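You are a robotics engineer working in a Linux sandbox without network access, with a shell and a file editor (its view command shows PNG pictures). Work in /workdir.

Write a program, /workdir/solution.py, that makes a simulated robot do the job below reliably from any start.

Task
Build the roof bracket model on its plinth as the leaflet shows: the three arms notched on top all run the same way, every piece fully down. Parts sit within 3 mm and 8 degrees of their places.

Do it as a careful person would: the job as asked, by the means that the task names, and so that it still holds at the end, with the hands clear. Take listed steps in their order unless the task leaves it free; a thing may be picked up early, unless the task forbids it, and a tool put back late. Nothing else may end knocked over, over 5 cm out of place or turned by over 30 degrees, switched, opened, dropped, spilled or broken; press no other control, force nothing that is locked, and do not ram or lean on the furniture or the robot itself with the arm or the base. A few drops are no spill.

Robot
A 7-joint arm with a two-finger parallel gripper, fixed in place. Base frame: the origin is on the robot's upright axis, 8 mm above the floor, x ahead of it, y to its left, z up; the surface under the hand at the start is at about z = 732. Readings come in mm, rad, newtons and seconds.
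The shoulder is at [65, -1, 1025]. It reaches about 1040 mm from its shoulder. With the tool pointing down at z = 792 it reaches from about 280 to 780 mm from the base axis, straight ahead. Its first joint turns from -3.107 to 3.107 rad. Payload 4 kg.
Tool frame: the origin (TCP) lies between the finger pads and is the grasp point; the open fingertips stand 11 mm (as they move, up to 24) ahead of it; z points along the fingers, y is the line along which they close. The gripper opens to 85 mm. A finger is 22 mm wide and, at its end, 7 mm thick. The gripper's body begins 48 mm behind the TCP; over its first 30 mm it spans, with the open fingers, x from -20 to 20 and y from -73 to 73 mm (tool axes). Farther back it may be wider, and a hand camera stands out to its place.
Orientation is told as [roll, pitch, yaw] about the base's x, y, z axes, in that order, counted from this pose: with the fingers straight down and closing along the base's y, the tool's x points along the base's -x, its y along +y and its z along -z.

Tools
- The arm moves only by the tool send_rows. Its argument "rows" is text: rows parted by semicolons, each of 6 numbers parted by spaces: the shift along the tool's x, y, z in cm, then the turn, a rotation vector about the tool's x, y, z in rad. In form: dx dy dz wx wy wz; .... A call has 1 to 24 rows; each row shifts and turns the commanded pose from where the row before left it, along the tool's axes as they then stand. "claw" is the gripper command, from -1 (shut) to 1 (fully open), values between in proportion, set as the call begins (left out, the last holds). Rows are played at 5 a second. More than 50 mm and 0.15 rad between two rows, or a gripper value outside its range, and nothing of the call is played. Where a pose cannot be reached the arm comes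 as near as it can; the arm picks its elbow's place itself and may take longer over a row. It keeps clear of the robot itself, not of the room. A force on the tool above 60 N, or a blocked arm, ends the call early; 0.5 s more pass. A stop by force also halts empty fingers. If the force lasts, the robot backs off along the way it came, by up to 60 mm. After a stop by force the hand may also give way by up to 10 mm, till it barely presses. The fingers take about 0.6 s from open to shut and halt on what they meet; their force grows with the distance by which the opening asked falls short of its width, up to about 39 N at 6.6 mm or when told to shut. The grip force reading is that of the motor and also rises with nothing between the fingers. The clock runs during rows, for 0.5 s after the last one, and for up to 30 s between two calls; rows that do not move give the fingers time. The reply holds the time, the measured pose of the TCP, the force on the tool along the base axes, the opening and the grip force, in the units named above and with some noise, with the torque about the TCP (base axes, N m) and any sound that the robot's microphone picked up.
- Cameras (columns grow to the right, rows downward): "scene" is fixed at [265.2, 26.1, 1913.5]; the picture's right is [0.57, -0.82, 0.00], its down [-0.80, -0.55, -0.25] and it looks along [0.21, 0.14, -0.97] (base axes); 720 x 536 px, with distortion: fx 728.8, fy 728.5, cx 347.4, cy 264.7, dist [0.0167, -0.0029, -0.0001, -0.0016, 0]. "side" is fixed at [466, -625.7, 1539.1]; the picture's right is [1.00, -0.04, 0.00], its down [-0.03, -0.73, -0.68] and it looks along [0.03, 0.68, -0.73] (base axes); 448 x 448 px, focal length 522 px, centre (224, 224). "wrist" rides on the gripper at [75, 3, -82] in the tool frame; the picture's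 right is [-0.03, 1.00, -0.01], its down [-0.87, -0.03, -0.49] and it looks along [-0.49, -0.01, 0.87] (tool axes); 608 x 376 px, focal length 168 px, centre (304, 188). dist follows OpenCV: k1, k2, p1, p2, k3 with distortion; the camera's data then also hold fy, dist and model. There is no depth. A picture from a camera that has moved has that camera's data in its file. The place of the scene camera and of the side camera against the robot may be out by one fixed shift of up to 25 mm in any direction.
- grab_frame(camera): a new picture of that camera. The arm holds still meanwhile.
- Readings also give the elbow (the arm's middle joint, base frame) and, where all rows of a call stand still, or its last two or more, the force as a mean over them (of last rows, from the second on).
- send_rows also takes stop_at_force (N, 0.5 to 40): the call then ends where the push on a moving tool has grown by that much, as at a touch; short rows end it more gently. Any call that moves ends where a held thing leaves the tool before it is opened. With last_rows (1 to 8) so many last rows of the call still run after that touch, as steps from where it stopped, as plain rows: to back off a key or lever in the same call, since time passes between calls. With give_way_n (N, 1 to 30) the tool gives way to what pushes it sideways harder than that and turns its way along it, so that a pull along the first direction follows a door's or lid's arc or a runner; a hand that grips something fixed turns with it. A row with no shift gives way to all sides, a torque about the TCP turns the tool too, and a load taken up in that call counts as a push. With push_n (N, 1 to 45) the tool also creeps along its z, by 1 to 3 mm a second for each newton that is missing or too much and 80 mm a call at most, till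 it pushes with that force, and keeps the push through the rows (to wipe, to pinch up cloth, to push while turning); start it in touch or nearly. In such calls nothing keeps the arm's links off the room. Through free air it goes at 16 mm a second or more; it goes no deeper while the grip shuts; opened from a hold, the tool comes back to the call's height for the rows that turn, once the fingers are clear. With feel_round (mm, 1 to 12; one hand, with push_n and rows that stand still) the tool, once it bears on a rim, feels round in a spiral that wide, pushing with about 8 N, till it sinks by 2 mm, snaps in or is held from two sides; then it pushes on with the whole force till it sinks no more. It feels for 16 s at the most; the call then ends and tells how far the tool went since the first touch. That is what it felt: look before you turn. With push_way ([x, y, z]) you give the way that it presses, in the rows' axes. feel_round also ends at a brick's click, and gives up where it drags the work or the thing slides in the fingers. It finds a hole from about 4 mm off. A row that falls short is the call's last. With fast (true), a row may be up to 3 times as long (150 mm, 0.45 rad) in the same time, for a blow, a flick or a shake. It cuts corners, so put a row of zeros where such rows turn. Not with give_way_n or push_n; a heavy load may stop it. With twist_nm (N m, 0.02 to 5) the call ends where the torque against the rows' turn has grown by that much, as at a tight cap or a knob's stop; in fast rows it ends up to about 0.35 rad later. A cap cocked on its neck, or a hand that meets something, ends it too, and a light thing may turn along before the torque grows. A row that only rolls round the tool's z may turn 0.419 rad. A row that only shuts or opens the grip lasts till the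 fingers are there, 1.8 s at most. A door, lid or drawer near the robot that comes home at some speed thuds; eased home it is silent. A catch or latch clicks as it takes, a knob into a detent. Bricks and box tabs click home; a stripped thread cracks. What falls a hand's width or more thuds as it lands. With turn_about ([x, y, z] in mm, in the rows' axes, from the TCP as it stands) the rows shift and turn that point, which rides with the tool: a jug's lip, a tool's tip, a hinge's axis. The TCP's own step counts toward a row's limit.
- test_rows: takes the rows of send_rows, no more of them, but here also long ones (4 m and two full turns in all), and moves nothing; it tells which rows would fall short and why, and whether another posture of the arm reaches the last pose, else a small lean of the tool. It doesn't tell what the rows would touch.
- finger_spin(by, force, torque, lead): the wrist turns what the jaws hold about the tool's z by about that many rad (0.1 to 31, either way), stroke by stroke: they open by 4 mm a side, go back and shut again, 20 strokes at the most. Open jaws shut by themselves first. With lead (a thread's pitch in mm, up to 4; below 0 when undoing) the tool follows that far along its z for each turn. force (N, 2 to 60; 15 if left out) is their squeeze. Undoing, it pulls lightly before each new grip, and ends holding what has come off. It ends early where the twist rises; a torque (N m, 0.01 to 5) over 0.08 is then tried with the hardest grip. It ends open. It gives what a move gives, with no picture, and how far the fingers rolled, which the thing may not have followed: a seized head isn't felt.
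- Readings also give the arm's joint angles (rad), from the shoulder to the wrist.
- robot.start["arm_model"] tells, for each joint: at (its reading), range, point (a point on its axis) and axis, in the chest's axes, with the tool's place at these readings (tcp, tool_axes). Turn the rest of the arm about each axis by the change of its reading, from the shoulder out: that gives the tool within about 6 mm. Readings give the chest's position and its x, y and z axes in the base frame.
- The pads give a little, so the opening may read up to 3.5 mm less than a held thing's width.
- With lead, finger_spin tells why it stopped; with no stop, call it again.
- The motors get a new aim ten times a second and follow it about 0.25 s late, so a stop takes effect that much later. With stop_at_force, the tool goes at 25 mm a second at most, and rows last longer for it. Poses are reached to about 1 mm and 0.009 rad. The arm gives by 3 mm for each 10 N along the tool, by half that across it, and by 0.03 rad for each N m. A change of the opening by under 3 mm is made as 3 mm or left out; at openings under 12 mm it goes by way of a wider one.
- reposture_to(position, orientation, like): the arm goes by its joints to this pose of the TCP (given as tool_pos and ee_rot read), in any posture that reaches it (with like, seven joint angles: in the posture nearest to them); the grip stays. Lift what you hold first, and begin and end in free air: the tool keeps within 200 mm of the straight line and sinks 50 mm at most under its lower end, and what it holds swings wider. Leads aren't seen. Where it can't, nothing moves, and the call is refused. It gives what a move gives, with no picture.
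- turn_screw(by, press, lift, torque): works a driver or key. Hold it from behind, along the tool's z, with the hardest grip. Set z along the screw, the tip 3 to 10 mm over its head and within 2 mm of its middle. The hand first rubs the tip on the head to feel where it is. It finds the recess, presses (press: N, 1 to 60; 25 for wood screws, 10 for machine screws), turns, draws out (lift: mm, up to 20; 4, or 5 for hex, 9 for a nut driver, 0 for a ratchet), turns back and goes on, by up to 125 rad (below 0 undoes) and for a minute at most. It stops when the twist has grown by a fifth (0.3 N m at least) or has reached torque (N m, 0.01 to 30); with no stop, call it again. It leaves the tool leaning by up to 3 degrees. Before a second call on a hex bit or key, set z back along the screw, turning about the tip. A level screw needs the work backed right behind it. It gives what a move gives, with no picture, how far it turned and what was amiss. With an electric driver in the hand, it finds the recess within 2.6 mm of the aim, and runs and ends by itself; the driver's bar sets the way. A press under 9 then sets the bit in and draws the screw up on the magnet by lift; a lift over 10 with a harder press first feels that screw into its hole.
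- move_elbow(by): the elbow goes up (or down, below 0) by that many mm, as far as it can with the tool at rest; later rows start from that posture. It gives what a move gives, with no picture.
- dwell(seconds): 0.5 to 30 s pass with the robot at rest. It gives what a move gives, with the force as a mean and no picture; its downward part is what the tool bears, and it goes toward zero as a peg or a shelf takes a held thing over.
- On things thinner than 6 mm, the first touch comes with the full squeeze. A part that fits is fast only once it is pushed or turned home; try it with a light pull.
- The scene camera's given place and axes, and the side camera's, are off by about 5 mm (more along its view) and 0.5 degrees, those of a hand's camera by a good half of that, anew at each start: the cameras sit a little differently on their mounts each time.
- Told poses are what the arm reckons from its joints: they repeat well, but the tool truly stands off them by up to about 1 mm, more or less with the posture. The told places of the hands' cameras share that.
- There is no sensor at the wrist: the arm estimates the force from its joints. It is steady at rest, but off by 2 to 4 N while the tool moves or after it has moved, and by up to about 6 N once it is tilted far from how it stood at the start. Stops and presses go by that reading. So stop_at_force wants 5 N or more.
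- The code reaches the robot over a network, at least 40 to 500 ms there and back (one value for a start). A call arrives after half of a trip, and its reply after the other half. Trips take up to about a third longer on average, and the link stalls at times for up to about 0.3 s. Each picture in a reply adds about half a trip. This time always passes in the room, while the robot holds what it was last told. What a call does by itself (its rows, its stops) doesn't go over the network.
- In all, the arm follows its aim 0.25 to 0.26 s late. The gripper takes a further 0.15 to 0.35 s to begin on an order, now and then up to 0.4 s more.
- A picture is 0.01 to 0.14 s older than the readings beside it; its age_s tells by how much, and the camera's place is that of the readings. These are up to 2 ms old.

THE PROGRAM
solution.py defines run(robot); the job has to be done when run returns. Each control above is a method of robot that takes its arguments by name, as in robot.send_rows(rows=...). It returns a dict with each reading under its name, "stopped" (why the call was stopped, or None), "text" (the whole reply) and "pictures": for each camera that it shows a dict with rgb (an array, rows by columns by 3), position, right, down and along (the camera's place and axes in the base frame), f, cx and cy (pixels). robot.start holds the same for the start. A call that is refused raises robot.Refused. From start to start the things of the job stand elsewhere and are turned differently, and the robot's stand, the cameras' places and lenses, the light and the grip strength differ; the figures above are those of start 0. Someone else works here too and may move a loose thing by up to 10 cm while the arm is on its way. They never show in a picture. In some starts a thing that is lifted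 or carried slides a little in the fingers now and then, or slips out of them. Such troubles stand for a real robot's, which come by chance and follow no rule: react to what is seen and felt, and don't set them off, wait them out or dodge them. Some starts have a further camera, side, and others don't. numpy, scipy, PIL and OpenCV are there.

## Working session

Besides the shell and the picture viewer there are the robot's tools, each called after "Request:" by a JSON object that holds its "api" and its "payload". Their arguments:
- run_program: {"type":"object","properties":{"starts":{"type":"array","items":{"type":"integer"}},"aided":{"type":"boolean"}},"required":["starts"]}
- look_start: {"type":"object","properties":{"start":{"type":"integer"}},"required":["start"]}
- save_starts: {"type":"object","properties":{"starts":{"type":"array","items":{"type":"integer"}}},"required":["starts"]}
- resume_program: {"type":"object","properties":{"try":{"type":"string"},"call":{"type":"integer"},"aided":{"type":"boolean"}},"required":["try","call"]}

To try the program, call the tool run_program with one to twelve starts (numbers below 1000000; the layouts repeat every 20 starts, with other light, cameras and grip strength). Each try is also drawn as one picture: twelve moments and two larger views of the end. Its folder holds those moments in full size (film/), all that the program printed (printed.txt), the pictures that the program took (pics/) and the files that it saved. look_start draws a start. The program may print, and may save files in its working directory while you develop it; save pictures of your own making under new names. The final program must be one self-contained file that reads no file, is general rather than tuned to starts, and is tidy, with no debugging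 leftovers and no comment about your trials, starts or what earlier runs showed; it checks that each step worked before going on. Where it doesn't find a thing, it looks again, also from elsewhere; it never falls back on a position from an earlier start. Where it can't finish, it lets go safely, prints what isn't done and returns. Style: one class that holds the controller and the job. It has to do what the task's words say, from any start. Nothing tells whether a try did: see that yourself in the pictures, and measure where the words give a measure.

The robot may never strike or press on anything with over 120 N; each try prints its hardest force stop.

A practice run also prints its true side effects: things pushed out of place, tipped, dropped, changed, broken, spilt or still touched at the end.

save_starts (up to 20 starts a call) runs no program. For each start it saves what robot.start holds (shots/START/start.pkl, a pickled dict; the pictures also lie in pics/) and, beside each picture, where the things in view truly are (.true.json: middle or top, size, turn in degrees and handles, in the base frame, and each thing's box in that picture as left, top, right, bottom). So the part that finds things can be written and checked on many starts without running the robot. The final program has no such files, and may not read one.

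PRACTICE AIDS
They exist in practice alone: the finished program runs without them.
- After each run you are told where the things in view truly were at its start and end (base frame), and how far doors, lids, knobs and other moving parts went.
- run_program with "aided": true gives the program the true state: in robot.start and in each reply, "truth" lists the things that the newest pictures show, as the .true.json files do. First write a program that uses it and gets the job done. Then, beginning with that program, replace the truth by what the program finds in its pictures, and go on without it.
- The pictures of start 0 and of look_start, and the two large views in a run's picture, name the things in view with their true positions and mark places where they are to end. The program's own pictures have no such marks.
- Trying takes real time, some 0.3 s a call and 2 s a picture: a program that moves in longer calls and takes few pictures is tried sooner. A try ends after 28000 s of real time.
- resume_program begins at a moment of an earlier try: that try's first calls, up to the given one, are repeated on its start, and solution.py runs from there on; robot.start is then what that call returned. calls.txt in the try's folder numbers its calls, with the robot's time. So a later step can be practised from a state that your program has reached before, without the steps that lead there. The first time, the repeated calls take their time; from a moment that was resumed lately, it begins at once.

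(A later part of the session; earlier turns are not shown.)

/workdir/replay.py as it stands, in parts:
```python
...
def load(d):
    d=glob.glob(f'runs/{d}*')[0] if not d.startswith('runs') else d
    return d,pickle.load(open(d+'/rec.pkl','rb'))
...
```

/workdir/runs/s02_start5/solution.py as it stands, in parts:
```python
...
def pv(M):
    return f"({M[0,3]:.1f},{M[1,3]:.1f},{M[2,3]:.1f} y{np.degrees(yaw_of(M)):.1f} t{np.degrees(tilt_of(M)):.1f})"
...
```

Request:
{"api": "run_program", "payload": {"starts": [200,201,202,203,204,205,206,207,208,209]}}

```text
start 200: the program ran to its end; ended at 882 s after 626 calls; force stops 0; side effects: none; picture: runs/031_start200/film.png
truly, at the start (base frame, mm): stone plinth middle [481.0, 167.0, 752.0], turned -66.0 degrees; model column middle [288.0, 152.0, 763.0], turned -90.0 degrees; large cap block middle [696.0, -135.0, 748.0], turned -39.0 degrees; lower short arm middle [378.0, 287.0, 749.0], turned -83.0 degrees; upper short arm middle [523.0, -52.0, 749.0], turned 49.0 degrees; small bearing block middle [185.0, 462.0, 743.0], turned 165.0 degrees; small bearing block middle [285.0, 470.0, 743.0], turned -44.0 degrees; small bearing block middle [415.0, 394.0, 743.0], turned 163.0 degrees; small bearing block middle [482.0, 454.0, 743.0], turned -100.0 degrees; lower long arm middle [253.0, 339.0, 749.0], turned -127.0 degrees; upper long arm middle [774.0, 67.0, 749.0], turned -140.0 degrees; small bearing block middle [881.0, 134.0, 743.0], turned 130.0 degrees; small bearing block middle [547.0, 65.0, 743.0], turned -18.0 degrees; small bearing block middle [674.0, 59.0, 743.0], turned -89.0 degrees; small bearing block middle [763.0, -68.0, 743.0], turned -86.0 degrees; lower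 roof beam middle [507.0, 673.0, 746.0], turned 113.0 degrees
truly, at the end (base frame, mm): stone plinth middle [481.0, 167.0, 752.0], turned -66.0 degrees; model column middle [480.0, 166.0, 794.0], turned -64.0 degrees; large cap block middle [480.0, 167.0, 830.0], turned 24.0 degrees; lower short arm middle [480.0, 166.0, 851.0], turned -156.0 degrees; upper short arm middle [480.0, 166.0, 851.0], turned -66.0 degrees; small bearing block middle [449.0, 236.0, 910.0], turned -66.0 degrees; small bearing block middle [549.0, 198.0, 910.0], turned -156.0 degrees; small bearing block middle [499.0, 125.0, 871.0], turned 114.0 degrees; small bearing block middle [462.0, 208.0, 871.0], turned -66.0 degrees; lower long arm middle [480.0, 167.0, 890.0], turned -156.0 degrees; upper long arm middle [480.0, 167.0, 890.0], turned 114.0 degrees; small bearing block middle [511.0, 97.0, 910.0], turned 114.0 degrees; small bearing block middle [521.0, 185.0, 871.0], turned 24.0 degrees; small bearing block middle [439.0, 148.0, 871.0], turned -156.0 degrees; small bearing block middle [411.0, 136.0, 910.0], turned 24.0 degrees; lower roof beam middle [480.0, 167.0, 925.0], turned -156.0 degrees
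Setback: the block slipped out of the fingers.
Setback: the lower beam slipped out of the fingers.
The model is built.

start 201: the program ran to its end; ended at 822 s after 577 calls; force stops 0; side effects: none; picture: runs/031_start201/film.png
truly, at the start (base frame, mm): stone plinth middle [579.0, -137.0, 768.0], turned 104.0 degrees; model column middle [448.0, -195.0, 780.0], turned 158.0 degrees; large cap block middle [326.0, 244.0, 763.0], turned 68.0 degrees; lower short arm middle [489.0, 249.0, 765.0], turned -49.0 degrees; upper short arm middle [625.0, 83.0, 765.0], turned -125.0 degrees; small bearing block middle [443.0, -65.0, 758.0], turned -140.0 degrees; small bearing block middle [333.0, -280.0, 758.0], turned -118.0 degrees; small bearing block middle [470.0, 136.0, 758.0], turned 39.0 degrees; small bearing block middle [610.0, 208.0, 758.0], turned -12.0 degrees; lower long arm middle [387.0, -558.0, 765.0], turned 112.0 degrees; upper long arm middle [602.0, -258.0, 765.0], turned -180.0 degrees; small bearing block middle [599.0, -344.0, 758.0], turned 52.0 degrees; small bearing block middle [469.0, -347.0, 758.0], turned 155.0 degrees; small bearing block middle [573.0, -530.0, 758.0], turned -8.0 degrees; small bearing block middle [637.0, -386.0, 758.0], turned -5.0 degrees; lower roof beam middle [494.0, 400.0, 761.0], turned -165.0 degrees
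truly, at the end (base frame, mm): stone plinth middle [639.0, -95.0, 768.0], turned 102.0 degrees; model column middle [638.0, -96.0, 813.0], turned -168.0 degrees; large cap block middle [639.0, -96.0, 852.0], turned 12.0 degrees; lower short arm middle [640.0, -96.0, 874.0], turned 12.0 degrees; upper short arm middle [639.0, -96.0, 874.0], turned 102.0 degrees; small bearing block middle [687.0, -85.0, 896.0], turned -168.0 degrees; small bearing block middle [622.0, -16.0, 938.0], turned -78.0 degrees; small bearing block middle [650.0, -144.0, 896.0], turned -78.0 degrees; small bearing block middle [656.0, -176.0, 938.0], turned -78.0 degrees; lower long arm middle [640.0, -96.0, 916.0], turned -168.0 degrees; upper long arm middle [639.0, -96.0, 916.0], turned 102.0 degrees; small bearing block middle [592.0, -107.0, 896.0], turned 12.0 degrees; small bearing block middle [560.0, -113.0, 938.0], turned -168.0 degrees; small bearing block middle [719.0, -79.0, 938.0], turned 12.0 degrees; small bearing block middle [628.0, -48.0, 896.0], turned -78.0 degrees; lower roof beam middle [639.0, -96.0, 954.0], turned -168.0 degrees
The model is built.

start 202: the program ran to its end; ended at 858 s after 583 calls; force stops 0; side effects: gong block01 on the floor; picture: runs/031_start202/film.png
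truly, at the start (base frame, mm): stone plinth middle [474.0, 36.0, 757.0], turned 118.0 degrees; model column middle [373.0, 340.0, 769.0], turned -98.0 degrees; large cap block middle [706.0, 97.0, 752.0], turned -49.0 degrees; lower short arm middle [620.0, 273.0, 753.0], turned -165.0 degrees; upper short arm middle [530.0, -448.0, 753.0], turned 95.0 degrees; small bearing block middle [286.0, 353.0, 747.0], turned -104.0 degrees; small bearing block middle [328.0, 255.0, 747.0], turned -177.0 degrees; small bearing block middle [514.0, 459.0, 747.0], turned 32.0 degrees; small bearing block middle [637.0, 426.0, 747.0], turned 167.0 degrees; lower long arm middle [453.0, 530.0, 753.0], turned -169.0 degrees; upper long arm middle [491.0, 299.0, 753.0], turned 15.0 degrees; small bearing block middle [706.0, -385.0, 747.0], turned 146.0 degrees; small bearing block middle [485.0, -120.0, 747.0], turned -115.0 degrees; small bearing block middle [701.0, -23.0, 747.0], turned 150.0 degrees; small bearing block middle [754.0, -432.0, 747.0], turned 153.0 degrees; lower roof beam middle [598.0, -362.0, 750.0], turned -96.0 degrees
truly, at the end (base frame, mm): stone plinth middle [474.0, 36.0, 757.0], turned 118.0 degrees; model column middle [474.0, 35.0, 802.0], turned -152.0 degrees; large cap block middle [474.0, 36.0, 842.0], turned -63.0 degrees; lower short arm middle [474.0, 35.0, 865.0], turned -153.0 degrees; upper short arm middle [474.0, 35.0, 865.0], turned 117.0 degrees; small bearing block middle [286.0, 353.0, 747.0], turned -104.0 degrees; small bearing block middle [349.0, 564.0, 7.0], turned 154.0 degrees; small bearing block middle [514.0, 459.0, 747.0], turned 32.0 degrees; small bearing block middle [637.0, 426.0, 747.0], turned 167.0 degrees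; lower long arm middle [453.0, 530.0, 753.0], turned -169.0 degrees; upper long arm middle [491.0, 299.0, 753.0], turned 15.0 degrees; small bearing block middle [706.0, -385.0, 747.0], turned 146.0 degrees; small bearing block middle [518.0, 58.0, 887.0], turned 28.0 degrees; small bearing block middle [430.0, 12.0, 887.0], turned -152.0 degrees; small bearing block middle [754.0, -432.0, 747.0], turned 153.0 degrees; lower roof beam middle [598.0, -362.0, 750.0], turned -96.0 degrees
Setback: the block slipped out of the fingers.
Setback: the block can't be found.
Setback: the block can't be found.
Setback: the block can't be found.
Setback: the block can't be found.
Setback: the block can't be found.
Not built: block, block, lower long, upper long, block, block, block, block, lower beam, upper beam.

start 203: the program ran to its end; ended at 740 s after 528 calls; force stops 0; side effects: none; picture: runs/031_start203/film.png
truly, at the start (base frame, mm): stone plinth middle [541.0, 25.0, 772.0], turned -165.0 degrees; model column middle [526.0, 170.0, 784.0], turned 37.0 degrees; large cap block middle [691.0, 15.0, 766.0], turned -131.0 degrees; lower short arm middle [681.0, 197.0, 768.0], turned -85.0 degrees; upper short arm middle [661.0, -133.0, 768.0], turned 168.0 degrees; small bearing block middle [344.0, 329.0, 761.0], turned -125.0 degrees; small bearing block middle [326.0, 463.0, 761.0], turned 1.0 degrees; small bearing block middle [586.0, 198.0, 761.0], turned 36.0 degrees; small bearing block middle [421.0, 231.0, 761.0], turned -39.0 degrees; lower long arm middle [545.0, 376.0, 768.0], turned -97.0 degrees; upper long arm middle [637.0, -414.0, 768.0], turned -59.0 degrees; small bearing block middle [581.0, -167.0, 761.0],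 turned -114.0 degrees; small bearing block middle [662.0, -238.0, 761.0], turned -98.0 degrees; small bearing block middle [540.0, -238.0, 761.0], turned 153.0 degrees; small bearing block middle [400.0, -239.0, 761.0], turned -11.0 degrees; lower roof beam middle [367.0, 0.0, 764.0], turned 101.0 degrees
truly, at the end (base frame, mm): stone plinth middle [541.0, 25.0, 772.0], turned -165.0 degrees; model column middle [542.0, 25.0, 819.0], turned 15.0 degrees; large cap block middle [541.0, 25.0, 860.0], turned -75.0 degrees; lower short arm middle [541.0, 25.0, 883.0], turned -165.0 degrees; upper short arm middle [541.0, 25.0, 883.0], turned 105.0 degrees; small bearing block middle [563.0, -59.0, 950.0], turned 105.0 degrees; small bearing block middle [519.0, 108.0, 950.0], turned -75.0 degrees; small bearing block middle [591.0, 38.0, 906.0], turned 15.0 degrees; small bearing block middle [554.0, -25.0, 906.0], turned -75.0 degrees; lower long arm middle [540.0, 24.0, 927.0], turned -165.0 degrees; upper long arm middle [541.0, 24.0, 927.0], turned -75.0 degrees; small bearing block middle [491.0, 12.0, 906.0], turned -165.0 degrees; small bearing block middle [624.0, 46.0, 950.0], turned 14.0 degrees; small bearing block middle [528.0, 74.0, 906.0], turned 105.0 degrees; small bearing block middle [457.0, 2.0, 950.0], turned 15.0 degrees; lower roof beam middle [541.0, 24.0, 967.0], turned 15.0 degrees
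The model is built.

start 204: the program ran to its end; ended at 809 s after 522 calls; force stops 0; side effects: none; picture: runs/031_start204/film.png
truly, at the start (base frame, mm): stone plinth middle [419.0, 259.0, 758.0], turned -61.0 degrees; model column middle [200.0, 459.0, 769.0], turned 125.0 degrees; large cap block middle [191.0, 625.0, 754.0], turned 98.0 degrees; lower short arm middle [262.0, 302.0, 755.0], turned 37.0 degrees; upper short arm middle [311.0, 139.0, 755.0], turned 94.0 degrees; small bearing block middle [89.0, 413.0, 749.0], turned 126.0 degrees; small bearing block middle [356.0, 540.0, 749.0], turned -61.0 degrees; small bearing block middle [150.0, 325.0, 749.0], turned -86.0 degrees; small bearing block middle [460.0, 3.0, 749.0], turned 127.0 degrees; lower long arm middle [504.0, 102.0, 755.0], turned 151.0 degrees; upper long arm middle [630.0, -300.0, 755.0], turned -59.0 degrees; small bearing block middle [627.0, 174.0, 749.0], turned 121.0 degrees; small bearing block middle [652.0, 34.0, 749.0], turned 116.0 degrees; small bearing block middle [566.0, 194.0, 749.0], turned 174.0 degrees; small bearing block middle [704.0, -41.0, 749.0], turned -66.0 degrees; lower roof beam middle [317.0, 456.0, 752.0], turned -56.0 degrees
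truly, at the end (base frame, mm): stone plinth middle [419.0, 259.0, 758.0], turned -61.0 degrees; model column middle [420.0, 259.0, 800.0], turned 118.0 degrees; large cap block middle [420.0, 259.0, 836.0], turned 29.0 degrees; lower short arm middle [420.0, 258.0, 856.0], turned 29.0 degrees; upper short arm middle [420.0, 259.0, 856.0], turned 119.0 degrees; small bearing block middle [383.0, 326.0, 916.0], turned 119.0 degrees; small bearing block middle [487.0, 296.0, 916.0], turned -151.0 degrees; small bearing block middle [442.0, 219.0, 877.0], turned -61.0 degrees; small bearing block middle [398.0, 299.0, 877.0], turned -61.0 degrees; lower long arm middle [421.0, 259.0, 895.0], turned -151.0 degrees; upper long arm middle [420.0, 259.0, 895.0], turned 119.0 degrees; small bearing block middle [380.0, 236.0, 877.0], turned -151.0 degrees; small bearing block middle [354.0, 223.0, 916.0], turned -151.0 degrees; small bearing block middle [460.0, 280.0, 877.0], turned -151.0 degrees; small bearing block middle [457.0, 192.0, 916.0], turned -61.0 degrees; lower roof beam middle [420.0, 259.0, 931.0], turned -151.0 degrees
The model is built.

start 205: the program ran to its end; ended at 1928 s after 1024 calls; force stops 0; side effects: none; picture: runs/031_start205/film.png
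truly, at the start (base frame, mm): stone plinth middle [325.0, 445.0, 763.0], turned -40.0 degrees; model column middle [171.0, 544.0, 774.0], turned 149.0 degrees; large cap block middle [232.0, 617.0, 758.0], turned -90.0 degrees; lower short arm middle [107.0, 577.0, 759.0], turned 86.0 degrees; upper short arm middle [364.0, 332.0, 759.0], turned 49.0 degrees; small bearing block middle [683.0, 387.0, 753.0], turned -41.0 degrees; small bearing block middle [115.0, 367.0, 753.0], turned 81.0 degrees; small bearing block middle [534.0, 297.0, 753.0], turned 50.0 degrees; small bearing block middle [20.0, 645.0, 753.0], turned -135.0 degrees; lower long arm middle [421.0, 531.0, 759.0], turned -54.0 degrees; upper long arm middle [-80.0, 532.0, 759.0], turned -58.0 degrees; small bearing block middle [124.0, 797.0, 753.0], turned -36.0 degrees; small bearing block middle [326.0, 191.0, 753.0], turned 19.0 degrees; small bearing block middle [646.0, 181.0, 753.0], turned 17.0 degrees; small bearing block middle [424.0, 309.0, 753.0], turned -141.0 degrees; lower roof beam middle [216.0, 692.0, 756.0], turned -24.0 degrees
truly, at the end (base frame, mm): stone plinth middle [325.0, 445.0, 763.0], turned -40.0 degrees; model column middle [325.0, 445.0, 806.0], turned 141.0 degrees; large cap block middle [325.0, 444.0, 844.0], turned -129.0 degrees; lower short arm middle [324.0, 444.0, 866.0], turned 51.0 degrees; upper short arm middle [324.0, 444.0, 866.0], turned 141.0 degrees; small bearing block middle [683.0, 387.0, 753.0], turned -41.0 degrees; small bearing block middle [115.0, 367.0, 753.0], turned 81.0 degrees; small bearing block middle [534.0, 297.0, 753.0], turned 50.0 degrees; small bearing block middle [20.0, 645.0, 753.0], turned -135.0 degrees; lower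 long arm middle [535.0, 459.0, 759.0], turned -23.0 degrees; upper long arm middle [-80.0, 532.0, 759.0], turned -58.0 degrees; small bearing block middle [124.0, 797.0, 753.0], turned -36.0 degrees; small bearing block middle [326.0, 191.0, 753.0], turned 19.0 degrees; small bearing block middle [646.0, 181.0, 753.0], turned 17.0 degrees; small bearing block middle [334.0, 458.0, 887.0], turned -128.0 degrees; lower roof beam middle [216.0, 693.0, 756.0], turned -24.0 degrees
Setback: the cap slipped out of the fingers.
Setback: the cap sits askew in the fingers.
Setback: the block does not sit in its place.
Setback: the arm fell short of a pose.
Setback: the arm fell short of a pose.
Setback: the arm fell short of a pose.
Setback: the block can't be found.
Setback: the block can't be found.
Setback: the arm fell short of a pose.
Setback: the block can't be found.
Setback: the arm fell short of a pose.
Setback: the arm fell short of a pose.
Setback: the block can't be found.
Not built: block, block, block, block, lower long, upper long, block, block, block, block, lower beam, upper beam.

start 206: the program ran to its end; ended at 766 s after 564 calls; force stops 0; side effects: none; picture: runs/031_start206/film.png
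truly, at the start (base frame, mm): stone plinth middle [420.0, 359.0, 771.0], turned 27.0 degrees; model column middle [450.0, 251.0, 782.0], turned -19.0 degrees; large cap block middle [841.0, -8.0, 766.0], turned -131.0 degrees; lower short arm middle [373.0, 168.0, 767.0], turned 12.0 degrees; upper short arm middle [335.0, 496.0, 767.0], turned -5.0 degrees; small bearing block middle [341.0, 647.0, 760.0], turned -17.0 degrees; small bearing block middle [223.0, 302.0, 760.0], turned 59.0 degrees; small bearing block middle [533.0, 461.0, 760.0], turned 166.0 degrees; small bearing block middle [220.0, 653.0, 760.0], turned -166.0 degrees; lower long arm middle [564.0, 189.0, 767.0], turned -146.0 degrees; upper long arm middle [717.0, 158.0, 767.0], turned -145.0 degrees; small bearing block middle [457.0, 44.0, 760.0], turned 156.0 degrees; small bearing block middle [821.0, -85.0, 760.0], turned 69.0 degrees; small bearing block middle [708.0, 246.0, 760.0], turned -69.0 degrees; small bearing block middle [557.0, 357.0, 760.0], turned -123.0 degrees; lower roof beam middle [104.0, 474.0, 764.0], turned 146.0 degrees
truly, at the end (base frame, mm): stone plinth middle [420.0, 359.0, 771.0], turned 27.0 degrees; model column middle [419.0, 359.0, 815.0], turned -62.0 degrees; large cap block middle [420.0, 359.0, 855.0], turned -63.0 degrees; lower short arm middle [420.0, 359.0, 877.0], turned 28.0 degrees; upper short arm middle [420.0, 359.0, 877.0], turned 118.0 degrees; small bearing block middle [443.0, 316.0, 899.0], turned 117.0 degrees; small bearing block middle [397.0, 403.0, 899.0], turned 118.0 degrees; small bearing block middle [376.0, 336.0, 899.0], turned 28.0 degrees; small bearing block middle [383.0, 431.0, 940.0], turned -63.0 degrees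; lower long arm middle [421.0, 359.0, 918.0], turned -152.0 degrees; upper long arm middle [421.0, 359.0, 918.0], turned -62.0 degrees; small bearing block middle [348.0, 322.0, 940.0], turned -153.0 degrees; small bearing block middle [459.0, 287.0, 940.0], turned 117.0 degrees; small bearing block middle [493.0, 397.0, 940.0], turned -152.0 degrees; small bearing block middle [463.0, 382.0, 899.0], turned -152.0 degrees; lower roof beam middle [421.0, 360.0, 957.0], turned 28.0 degrees
The model is built.

start 207: the program ran to its end; ended at 810 s after 552 calls; force stops 0; side effects: none; picture: runs/031_start207/film.png
truly, at the start (base frame, mm): stone plinth middle [591.0, 250.0, 763.0], turned -45.0 degrees; model column middle [303.0, 164.0, 775.0], turned -143.0 degrees; large cap block middle [803.0, -42.0, 758.0], turned -82.0 degrees; lower short arm middle [704.0, 83.0, 759.0], turned -50.0 degrees; upper short arm middle [271.0, 606.0, 759.0], turned -19.0 degrees; small bearing block middle [461.0, 211.0, 753.0], turned 158.0 degrees; small bearing block middle [433.0, 367.0, 753.0], turned 40.0 degrees; small bearing block middle [190.0, 313.0, 753.0], turned -19.0 degrees; small bearing block middle [635.0, 514.0, 753.0], turned 106.0 degrees; lower long arm middle [631.0, -33.0, 759.0], turned -179.0 degrees; upper long arm middle [542.0, 93.0, 759.0], turned -6.0 degrees; small bearing block middle [566.0, -221.0, 753.0], turned -37.0 degrees; small bearing block middle [518.0, 386.0, 753.0], turned 99.0 degrees; small bearing block middle [750.0, -229.0, 753.0], turned -142.0 degrees; small bearing block middle [747.0, 119.0, 753.0], turned 30.0 degrees; lower roof beam middle [308.0, 310.0, 756.0], turned 111.0 degrees
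truly, at the end (base frame, mm): stone plinth middle [591.0, 250.0, 763.0], turned -45.0 degrees; model column middle [591.0, 250.0, 809.0], turned -135.0 degrees; large cap block middle [591.0, 250.0, 850.0], turned -45.0 degrees; lower short arm middle [591.0, 250.0, 873.0], turned 46.0 degrees; upper short arm middle [591.0, 251.0, 873.0], turned -44.0 degrees; small bearing block middle [556.0, 214.0, 896.0], turned -134.0 degrees; small bearing block middle [627.0, 214.0, 896.0], turned -45.0 degrees; small bearing block middle [650.0, 190.0, 939.0], turned -45.0 degrees; small bearing block middle [531.0, 189.0, 939.0], turned 45.0 degrees; lower long arm middle [591.0, 250.0, 916.0], turned -135.0 degrees; upper long arm middle [591.0, 250.0, 916.0], turned -45.0 degrees; small bearing block middle [531.0, 310.0, 939.0], turned -45.0 degrees; small bearing block middle [627.0, 286.0, 896.0], turned 46.0 degrees; small bearing block middle [651.0, 310.0, 939.0], turned -135.0 degrees; small bearing block middle [554.0, 286.0, 896.0], turned -45.0 degrees; lower roof beam middle [591.0, 249.0, 956.0], turned 45.0 degrees
The model is built.

start 208: the program ran to its end; ended at 818 s after 560 calls; force stops 0; side effects: none; picture: runs/031_start208/film.png
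truly, at the start (base frame, mm): stone plinth middle [382.0, 365.0, 760.0], turned -68.0 degrees; model column middle [315.0, 188.0, 771.0], turned -177.0 degrees; large cap block middle [385.0, 213.0, 756.0], turned 26.0 degrees; lower short arm middle [508.0, 461.0, 757.0], turned -78.0 degrees; upper short arm middle [634.0, 78.0, 757.0], turned 139.0 degrees; small bearing block middle [172.0, 502.0, 751.0], turned 165.0 degrees; small bearing block middle [476.0, 575.0, 751.0], turned 105.0 degrees; small bearing block middle [99.0, 645.0, 751.0], turned 165.0 degrees; small bearing block middle [356.0, 600.0, 751.0], turned 118.0 degrees; lower long arm middle [417.0, 36.0, 757.0], turned -46.0 degrees; upper long arm middle [137.0, 722.0, 757.0], turned -79.0 degrees; small bearing block middle [518.0, -4.0, 751.0], turned -82.0 degrees; small bearing block middle [612.0, 325.0, 751.0], turned -168.0 degrees; small bearing block middle [517.0, 242.0, 751.0], turned -44.0 degrees; small bearing block middle [467.0, 279.0, 751.0], turned -95.0 degrees; lower roof beam middle [800.0, 163.0, 754.0], turned 91.0 degrees
truly, at the end (base frame, mm): stone plinth middle [350.0, 441.0, 760.0], turned -67.0 degrees; model column middle [350.0, 441.0, 801.0], turned -156.0 degrees; large cap block middle [349.0, 441.0, 837.0], turned 23.0 degrees; lower short arm middle [350.0, 441.0, 858.0], turned -157.0 degrees; upper short arm middle [350.0, 441.0, 858.0], turned -67.0 degrees; small bearing block middle [331.0, 482.0, 878.0], turned 113.0 degrees; small bearing block middle [308.0, 423.0, 878.0], turned 23.0 degrees; small bearing block middle [319.0, 509.0, 916.0], turned 113.0 degrees; small bearing block middle [391.0, 458.0, 878.0], turned 23.0 degrees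; lower long arm middle [349.0, 440.0, 896.0], turned 23.0 degrees; upper long arm middle [349.0, 440.0, 896.0], turned -67.0 degrees; small bearing block middle [379.0, 371.0, 916.0], turned 114.0 degrees; small bearing block middle [280.0, 411.0, 916.0], turned -157.0 degrees; small bearing block middle [419.0, 470.0, 916.0], turned 23.0 degrees; small bearing block middle [367.0, 399.0, 878.0], turned -67.0 degrees; lower roof beam middle [349.0, 440.0, 931.0], turned 23.0 degrees
The model is built.

start 209: the program ran to its end; ended at 837 s after 524 calls; force stops 0; side effects: none; picture: runs/031_start209/film.png
truly, at the start (base frame, mm): stone plinth middle [429.0, -96.0, 754.0], turned 152.0 degrees; model column middle [568.0, 12.0, 765.0], turned -116.0 degrees; large cap block middle [364.0, -540.0, 749.0], turned 55.0 degrees; lower short arm middle [644.0, -30.0, 750.0], turned 63.0 degrees; upper short arm middle [506.0, 105.0, 750.0], turned 3.0 degrees; small bearing block middle [406.0, 237.0, 744.0], turned 179.0 degrees; small bearing block middle [324.0, 70.0, 744.0], turned -29.0 degrees; small bearing block middle [474.0, 397.0, 744.0], turned 0.0 degrees; small bearing block middle [394.0, 421.0, 744.0], turned 143.0 degrees; lower long arm middle [543.0, 498.0, 750.0], turned -90.0 degrees; upper long arm middle [497.0, -259.0, 750.0], turned -11.0 degrees; small bearing block middle [388.0, -313.0, 744.0], turned -153.0 degrees; small bearing block middle [328.0, -258.0, 744.0], turned 127.0 degrees; small bearing block middle [556.0, -71.0, 744.0], turned 5.0 degrees; small bearing block middle [580.0, -155.0, 744.0], turned 21.0 degrees; lower roof beam middle [677.0, 438.0, 747.0], turned -44.0 degrees
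truly, at the end (base frame, mm): stone plinth middle [429.0, -96.0, 754.0], turned 152.0 degrees; model column middle [429.0, -95.0, 796.0], turned -118.0 degrees; large cap block middle [429.0, -95.0, 834.0], turned 62.0 degrees; lower short arm middle [429.0, -95.0, 855.0], turned 62.0 degrees; upper short arm middle [429.0, -95.0, 855.0], turned -28.0 degrees; small bearing block middle [360.0, -59.0, 917.0], turned 152.0 degrees; small bearing block middle [407.0, -137.0, 877.0], turned 62.0 degrees; small bearing block middle [466.0, -27.0, 917.0], turned 62.0 degrees; small bearing block middle [392.0, -165.0, 917.0], turned -118.0 degrees; lower long arm middle [429.0, -96.0, 896.0], turned -118.0 degrees; upper long arm middle [429.0, -96.0, 896.0], turned -28.0 degrees; small bearing block middle [498.0, -133.0, 917.0], turned 152.0 degrees; small bearing block middle [451.0, -54.0, 877.0], turned -118.0 degrees; small bearing block middle [470.0, -118.0, 877.0], turned -28.0 degrees; small bearing block middle [387.0, -73.0, 877.0], turned -28.0 degrees; lower roof beam middle [429.0, -96.0, 932.0], turned 62.0 degrees
The model is built.
```

```bash
cd /workdir && ls runs/031_start205 runs/031_start205/pics | head -30; ls runs/031_start205/pics | wc -l; head -c 1500 runs/031_start205/calls.txt; cat dev.py; cat replay.py; cat hooks.py | head -120
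```

```text
runs/031_start205:
calls.txt
film
film.png
pics
printed.txt
solution.py

runs/031_start205/pics:
000_scene.json
000_scene.png
000_side.json
000_side.png
000_wrist.json
000_wrist.png
008_wrist.json
008_wrist.png
013_wrist.json
013_wrist.png
015_wrist.json
015_wrist.png
018_wrist.json
018_wrist.png
020_wrist.json
020_wrist.png
022_wrist.json
022_wrist.png
025_wrist.json
025_wrist.png
027_wrist.json
752
1 1.4 s send_rows
2 2.6 s reposture_to
3 4.3 s send_rows
4 8.9 s send_rows
5 9.8 s move_elbow
6 10.9 s send_rows
7 11.0 s grab_frame
8 13.1 s send_rows
9 14.3 s move_elbow
10 15.3 s send_rows
11 15.5 s grab_frame
12 17.6 s send_rows
13 17.7 s grab_frame
14 19.8 s send_rows
15 20.0 s grab_frame
16 22.1 s send_rows
17 22.3 s grab_frame
18 24.4 s send_rows
19 24.5 s grab_frame
20 26.6 s send_rows
21 26.7 s grab_frame
22 28.8 s send_rows
23 29.0 s grab_frame
24 34.4 s send_rows
25 38.7 s send_rows
26 38.8 s grab_frame
27 41.6 s send_rows
28 41.7 s grab_frame
29 44.2 s send_rows
30 44.4 s grab_frame
31 47.1 s send_rows
32 47.2 s grab_frame
33 50.0 s send_rows
34 50.1 s grab_frame
35 52.6 s send_rows
36 52.7 s grab_frame
37 55.5 s send_rows
38 57.4 s move_elbow
39 58.4 s send_rows
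40 58.5 s grab_frame
41 73.8 s send_rows
42 79.4 s send_rows
43 80.9 s send_rows
44 81.0 s grab_frame
45 83.5 s send_rows
46 85.3 s send_rows
47 85.4 s grab_frame
48 87.3 s send_rows
49 89.1 s send_rows
50 90.5 s send_rows
51 92.0 s send_rows
52 92.1 s grab_frame
53 94.2 s send_rows
54 96.6 s send_rows
55 99.5 s send_rows
56 100.8 s send_rows
57 102.0 s send_rows
58 103.0 s send_rows
59 104.2 s send_rows
60 104.4 s grab_frame
61 106.3 s send_rows
62 110.4 s send_rows
63 110.5 s grab_frame
64 113.7 s send_rows
65 115.5 s send_rows
66 115.6 s grab_frame
67 117.5 s send_rows
68 119.5 s send_rows
69 120.9 s send_rows
70 122.3 s send_rows
71 122.4 s grab_frame
72 124.8 s send_rows
73 125.0 s grab_frame
74 126.

# ================= development harness (not part of the final program)
import pickle, copy, sys, time, traceback
LOG = open(globals().get('LOGNAME', 'log.txt'), 'w')
DEV = Record(calls=[], looks=[], t=0, truth={}, depth=0, b=None)
def log(*a):
    print(f'[{len(DEV.calls)} {DEV.t:.0f}s]' + ' ' * DEV.depth, *[np.round(x, 2).tolist() if isinstance(x, (np.ndarray, float)) else x for x in a], file=LOG, flush=True)
def pv(M):
    return f"({M[0,3]:.1f},{M[1,3]:.1f},{M[2,3]:.1f} y{np.degrees(yaw_of(M)):.1f} t{np.degrees(tilt_of(M)):.1f})"
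def dv(A, B):
    o = offset(np.eye(4), inv(A) @ B)
    return "[%.2f %.2f %.2f | %.2f %.2f %.2f]" % (*o[:3], *np.degrees(o[3:]))
def strip(r):
    r = dict(r)
    r['pictures'] = {k: {a: b for a, b in v.items() if a != 'rgb'} for k, v in (r.get('pictures') or {}).items()}
    return r
class Proxy:
    def __init__(s, robot):
        s.robot, s.start, s.Refused = robot, robot.start, robot.Refused
    def __getattr__(s, name):
        def call(**kw):
            try:
                r = getattr(s.robot, name)(**kw)
            except s.Refused as e:
                DEV.calls.append((name, kw, str(e))); log('REFUSED', name, e); raise
            DEV.calls.append((name, kw, strip(r))); DEV.t = r.get('t', DEV.t)
            if r.get('truth'): DEV.truth = r['truth']
            if r.get('stopped'): log('STOP', r['stopped'][:70], r.get('tool_pos'), r.get('wrist_force'))
            for line in r.get('text', '').split('\n'):
                if 'sound' in line or 'heard' in line: log('SOUND', line)
            return r
        return call
def short(x):
    if isinstance(x, Record):
        return getattr(x, 'kind', 'rec') + (pv(x.pose) if hasattr(x, 'pose') else pv(x.tool) if hasattr(x, 'tool') else '')
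    if isinstance(x, np.ndarray): return pv(x) if x.shape == (4, 4) else str(np.round(x, 1)) if x.size < 8 else 'arr'
    if isinstance(x, list): return f'list{len(x)}'
    return str(x)[:40]
def trace(name):
    f = getattr(Builder, name)
    def g(s, *a, **k):
        log(name, *[short(x) for x in a]); DEV.depth += 1
        try: return f(s, *a, **k)
        except RuntimeError as e:
            log('!!', name, e); raise
        finally: DEV.depth -= 1
    setattr(Builder, name, g)
def vs_truth(b, p):
    if not DEV.truth: return ''
    m = b.middle(p); t = min(DEV.truth, key=lambda t: norm(t['centre'] - m))
    if norm(t['centre'] - m) > 25: return 'T?'
    return f"T[{t['name'][:11]} {np.round(m - t['centre'], 1).tolist()} y{np.degrees(wrap(yaw_of(p.pose) - np.radians(t['yaw']), PI / 2)):.1f} t{t['tilt']}]"
def after(name):
    def deco(h):
        if not hasattr(Builder, name): return
        f = getattr(Builder, name)
        def g(s, *a, **k):
            gen = h(s, *a, **k); next(gen)
            r = f(s, *a, **k)
            try: gen.send(r)
            except StopIteration: pass
            return r
        setattr(Builder, name, g)
    return deco
def state(b):
    cp = lambda p: dict(kind=p.kind, pose=p.pose.copy())
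    return dict(loose=[cp(p) for p in b.loose], model=[cp(p) for p in b.model()], scale=b.scale, table=b.table, fix=b.camera_fix.copy(), colour=copy.copy(b.tones),
                held=b.held and dict(kind=b.held.kind, grip=b.held.grip.copy()), leaflet=b.leaflet)
@after('look')
def _(b):
    if DEV.looks: DEV.looks[-1]['after'] = state(b)
    v = yield
    v.call = len(DEV.calls)
    who = [f.name for f in traceback.extract_stack() if hasattr(Builder, f.name)][-2:]
    DEV.looks.append(dict(call=v.call, who=who, told=v.told, tool=v.tool, width=v.width, focal=v.focal, centre=v.centre, before=state(b), truth=DEV.truth))
exec(HOOKS)
def run(robot):
    b = DEV.b = Builder(Proxy(robot)); t0 = time.process_time()
    try:
        b.run()
    except Exception:
        log(traceback.format_exc()); print(traceback.format_exc()[-300:])
    finally:
        if DEV.looks: DEV.looks[-1]['after'] = state(b)
        log('END cpu', time.process_time() - t0, 'looks', len(DEV.looks))
        pickle.dump(dict(start=strip(robot.start), calls=DEV.calls, looks=DEV.looks), open(globals().get('RECNAME', 'rec.pkl'), 'wb'))
# python3 replay.py RUNDIR [old] : replays recorded replies through solution.py (or the run's own copy); log in /tmp/rlog.txt
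import sys,pickle,cv2,glob
import functools
@functools.lru_cache(2)
def load(d):
    d=glob.glob(f'runs/{d}*')[0] if not d.startswith('runs') else d
    return d,pickle.load(open(d+'/rec.pkl','rb'))
import functools
@functools.lru_cache(99)
def files(d):
    rec=load(d)[1];g=[i+1 for i,c in enumerate(rec['calls']) if c[0]=='grab_frame']
    f=sorted(glob.glob(d+'/pics/*.png'),key=lambda x:int(x.split('/')[-1].split('_')[0]))
    return dict(zip(g,f[len(f)-len(g):]))
def img(d,call,cam='wrist'): return cv2.imread(files(d)[call] if call else f'{d}/pics/000_{cam}.png')[...,::-1].copy()
class Fake:
    class Refused(Exception):pass
    def __init__(s,d,rec):
        s.d,s.rec,s.i=d,rec,0;s.start=rec['start']
        for c,p in s.start['pictures'].items():p['rgb']=img(d,0,c)
    def __getattr__(s,name):
        def call(**kw):
            n,k,r=s.rec['calls'][s.i];s.i+=1
            if n!=name:raise KeyError(f'out of sync at {s.i}')
            if isinstance(r,str):raise s.Refused(r)
            r=dict(r);r['pictures']={c:dict(p,rgb=img(s.d,s.i,c)) for c,p in r['pictures'].items()}
            return r
        return call
if __name__=='__main__':
    d,rec=load(sys.argv[1]);G=dict(LOGNAME='/tmp/rlog.txt',RECNAME='/tmp/rec.pkl')
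    exec(compile(open(d+'/solution.py' if len(sys.argv)>2 else 'solution.py').read(),'solution.py','exec'),G);G['run'](Fake(d,rec))
for n in 'untwist drag square_block survey pick put_on set_down shift_piece search look_at check_model line_up'.split():
    if hasattr(Builder, n): trace(n)
@after('calibrate')
def _(b, views, *a):
    yield
    log('cal', len(views), pv(b.plinth.pose), 'scale', round(b.scale, 4), 'fix', dv(np.eye(4), b.camera_fix), vs_truth(b, b.plinth))
@after('survey')
def _(b):
    yield
    for p in b.loose: log(' ', short(p), 'sup', p.support, 'rng', round(p.range), vs_truth(b, p))
@after('pick')
def _(b, piece, grip):
    r = yield
    if r: log('picked w', b.width, 'exp', grip.width, 'grip', dv(grip.grip, b.held.grip), 'q3', b.joints[2])
    else: log('not picked')
@after('measure_held')
def _(b, view):
    g = b.held.grip.copy()
    r = yield
    log('held' if r else 'SLID', dv(g, b.held.grip), vs_truth(b, Record(kind=b.held.kind, pose=view.tool @ b.held.grip)))
@after('measure_bearers')
def _(b, place, views):
    old = [p.pose.copy() for p in b.bearers(place)]
    yield
    log('bearers', *[dv(o, p.pose) for o, p in zip(old, b.bearers(place))])
@after('settle')
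def _(b, goal, *a, **k):
    r = yield
    log('settled', r, len(b.lags), dv(goal, b.tool))
@after('let_go')
def _(b, *a):
    h = b.held and Record(kind=b.held.kind, pose=b.tool @ b.held.grip)
    if h: log('at release', dv(b.plinth.pose, h.pose), vs_truth(b, h))
    yield
@after('inspect')
def _(b, place):
    yield
    if place.piece: log('inspected', dv(b.plinth.pose @ place.pose, place.piece.pose), 'nominal z', place.pose[2, 3], vs_truth(b, place.piece))
@after('find_fallen')
def _(b, kind, spot, views):
    r = yield
    log('fallen', kind, spot, r and (short(r), round(r.support, 2), vs_truth(b, r)))
@after('lower_home')
def _(b, place, turn):
    n = len(DEV.calls)
    r = yield
    k = sum(1 for c in DEV.calls[n:] if not isinstance(c[2], str) and c[2].get('stopped')) - (r and place.kind in ('cap', 'column'))
    if k > 0: log('CATCH ' * k, place.kind)
    log('home', r, place.kind, 'push', b.push)
@after('enter_blocks')
def _(b, place, turn, rim):
    r = yield
    log('entered' if r else 'EARS', place.kind, 'push', b.push, dv(b.tool_over(place, turn, rim - 4.5), b.tool))
@after('follow_twist')
def _(b, views):
    t = b.twist()
    yield
    log('twist', np.degrees(t), np.degrees(b.twist()))
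```

View /workdir/runs/031_start205/film.png

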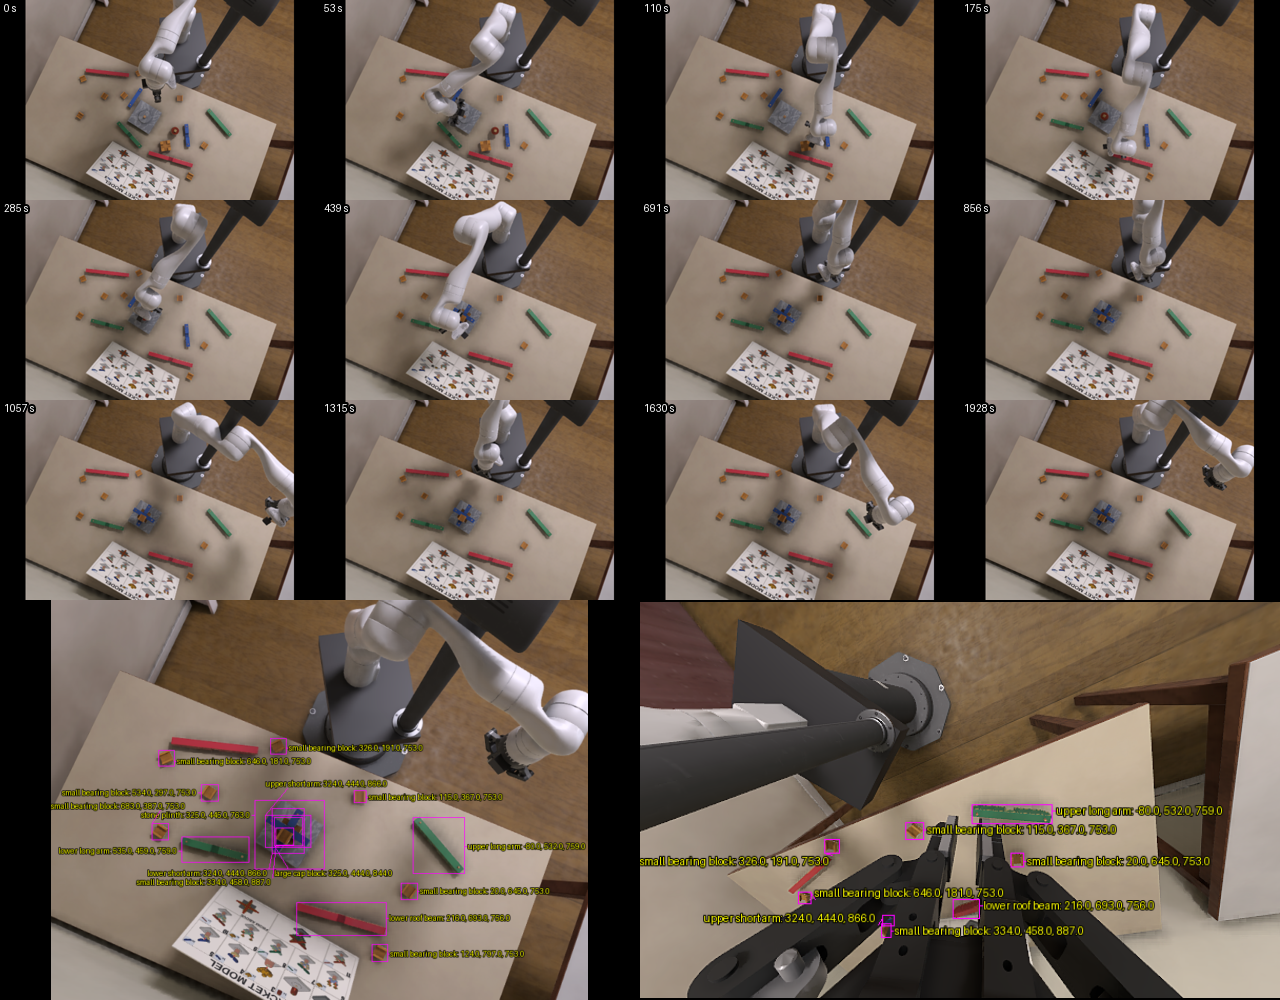

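```bash
cd /workdir && cat mont.py; awk '$2>330 && $2<520' runs/031_start205/calls.txt | tr '\n' ';' | sed 's/ s / /g; s/send_rows/r/g; s/grab_frame/G/g'; echo; ls runs/031_start205/pics | grep png | sort -n | sed -n 40,100p | tr '\n' ' '; cat runs/031_start205/pics/008_wrist.json
```

```text
import cv2, numpy as np
for k in range(0,20,4):
    ims=[cv2.imread(f'shots/{s}/pics/000_scene.png') for s in range(k,k+4)]
    cv2.imwrite(f'v/scene{k}.png',np.vstack([np.hstack(ims[:2]),np.hstack(ims[2:])]))
ims=[cv2.imread(f'shots/{s}/pics/000_side.png') for s in range(12)]
cv2.imwrite('v/side.png',np.vstack([np.hstack(ims[i:i+4]) for i in (0,4,8)]))
199 331.5 r;200 331.6 G;201 333.0 r;202 334.2 r;203 336.1 r;204 338.1 r;205 339.4 r;206 340.6 r;207 341.4 r;208 341.5 G;209 342.9 r;210 345.2 r;211 345.3 G;212 347.8 r;213 349.6 r;214 349.8 G;215 351.7 r;216 353.5 r;217 355.0 r;218 356.4 r;219 356.5 G;220 361.2 r;221 361.3 G;222 362.9 r;223 363.0 G;224 364.4 r;225 366.3 r;226 368.1 r;227 368.2 G;228 369.9 r;229 371.1 r;230 373.4 r;231 375.4 r;232 376.6 r;233 377.9 r;234 378.8 r;235 378.9 G;236 380.3 r;237 383.9 r;238 384.1 G;239 386.8 r;240 388.6 r;241 388.8 G;242 390.7 r;243 392.7 r;244 394.1 r;245 395.5 r;246 395.7 G;247 398.5 r;248 398.6 G;249 400.4 r;250 400.6 G;251 401.7 r;252 401.9 G;253 403.3 r;254 405.2 r;255 407.0 r;256 407.2 G;257 408.6 r;258 410.0 r;259 411.7 r;260 413.3 r;261 414.9 r;262 416.6 r;263 417.8 r;264 419.0 r;265 420.2 r;266 421.1 r;267 421.2 G;268 422.6 r;269 422.7 G;270 425.7 r;271 427.4 move_elbow;272 428.4 r;273 428.6 G;274 430.1 r;275 430.2 G;276 433.2 r;277 433.3 G;278 436.2 r;279 436.3 G;280 439.4 r;281 439.6 G;282 442.5 r;283 442.6 G;284 445.6 r;285 445.7 G;286 451.2 r;287 451.3 G;288 454.6 r;289 454.8 G;290 460.4 r;291 460.5 G;292 464.9 r;293 469.9 r;294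 470.0 G;295 472.2 r;296 472.3 G;297 474.6 r;298 474.7 G;299 476.9 r;300 477.1 G;301 479.3 r;302 479.4 G;303 481.6 r;304 483.0 move_elbow;305 484.0 r;306 484.1 G;307 486.5 r;308 486.7 G;309 488.9 r;310 489.9 move_elbow;311 490.9 r;312 491.0 G;313 497.0 r;314 497.1 G;315 500.1 r;316 500.2 G;317 503.1 r;318 503.3 G;319 513.2 r;320 513.3 G;321 516.2 r;322 516.4 G;323 519.3 r;
145_wrist.png 149_wrist.png 158_wrist.png 160_wrist.png 162_wrist.png 165_wrist.png 167_wrist.png 169_wrist.png 174_wrist.png 176_wrist.png 178_wrist.png 181_wrist.png 188_wrist.png 191_wrist.png 196_wrist.png 199_wrist.png 201_wrist.png 205_wrist.png 214_wrist.png 217_wrist.png 220_wrist.png 226_wrist.png 228_wrist.png 230_wrist.png 234_wrist.png 243_wrist.png 246_wrist.png 249_wrist.png 255_wrist.png 257_wrist.png 259_wrist.png 263_wrist.png 272_wrist.png 275_wrist.png 278_wrist.png 284_wrist.png 286_wrist.png 288_wrist.png 290_wrist.png 294_wrist.png 306_wrist.png 308_wrist.png 312_wrist.png 314_wrist.png 316_wrist.png 318_wrist.png 321_wrist.png 323_wrist.png 325_wrist.png 327_wrist.png 329_wrist.png 331_wrist.png 335_wrist.png 337_wrist.png 339_wrist.png 341_wrist.png 343_wrist.png 347_wrist.png 349_wrist.png 354_wrist.png 356_wrist.png {"position": [-277.6, 415.7, 1116.4], "right": [-0.5586, 0.824, -0.095], "down": [0.7192, 0.5382, 0.4394], "along": [0.4132, 0.1772, -0.8932], "f": 180.6, "cx": 304.0, "cy": 188.0, "age_s": 0.022}
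```

```bash
cd /workdir && cat > pv.py <<'EOF'
# python3 pv.py RUN cols scale calls... : pictures of a run without the harness
import sys,glob,cv2,numpy as np,json
def pics(d):
    d=glob.glob(f'runs/{d}*')[0]
    g=[int(l.split()[0]) for l in open(d+'/calls.txt') if 'grab_frame' in l]
    f=sorted(glob.glob(d+'/pics/*.png'),key=lambda x:int(x.split('/')[-1].split('_')[0]))
    return dict(zip(g,f[len(f)-len(g):]))
if __name__=='__main__':
    F=pics(sys.argv[1]);cols=int(sys.argv[2]);s=float(sys.argv[3]);ims=[];crop=None
    for a in sys.argv[4:]:
        if a.startswith('crop='): crop=[int(x) for x in a[5:].split(',')];continue
        im=cv2.imread(F[int(a)])
        if crop: im=im[crop[1]:crop[3],crop[0]:crop[2]]
        im=cv2.resize(im,None,fx=s,fy=s,interpolation=cv2.INTER_CUBIC);cv2.putText(im,a,(5,20),0,.7,(0,255,255),2);ims.append(im)
        print(a,json.load(open(F[int(a)][:-3]+'json'))['position'])
    while len(ims)%cols: ims.append(0*ims[0])
    cv2.imwrite('v/a.png',np.vstack([np.hstack(ims[i:i+cols]) for i in range(0,len(ims),cols)]))
EOF
python3 pv.py 031_start205 4 1.5 crop=184,80,424,300 241 246 248 250 252 256 267 269 273 275 277 279
```

```text
241 [481.7, 357.4, 859.7]
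246 [482.8, 356.8, 904.0]
248 [362.6, 491.0, 1019.6]
250 [361.1, 489.4, 1021.1]
252 [378.6, 510.2, 1021.0]
256 [400.6, 536.7, 1001.6]
267 [400.0, 536.9, 1052.2]
269 [391.2, 519.7, 1050.9]
273 [403.1, 459.7, 1050.8]
275 [388.4, 417.8, 1079.5]
277 [372.5, 495.9, 1079.3]
279 [294.3, 509.0, 1079.0]
```

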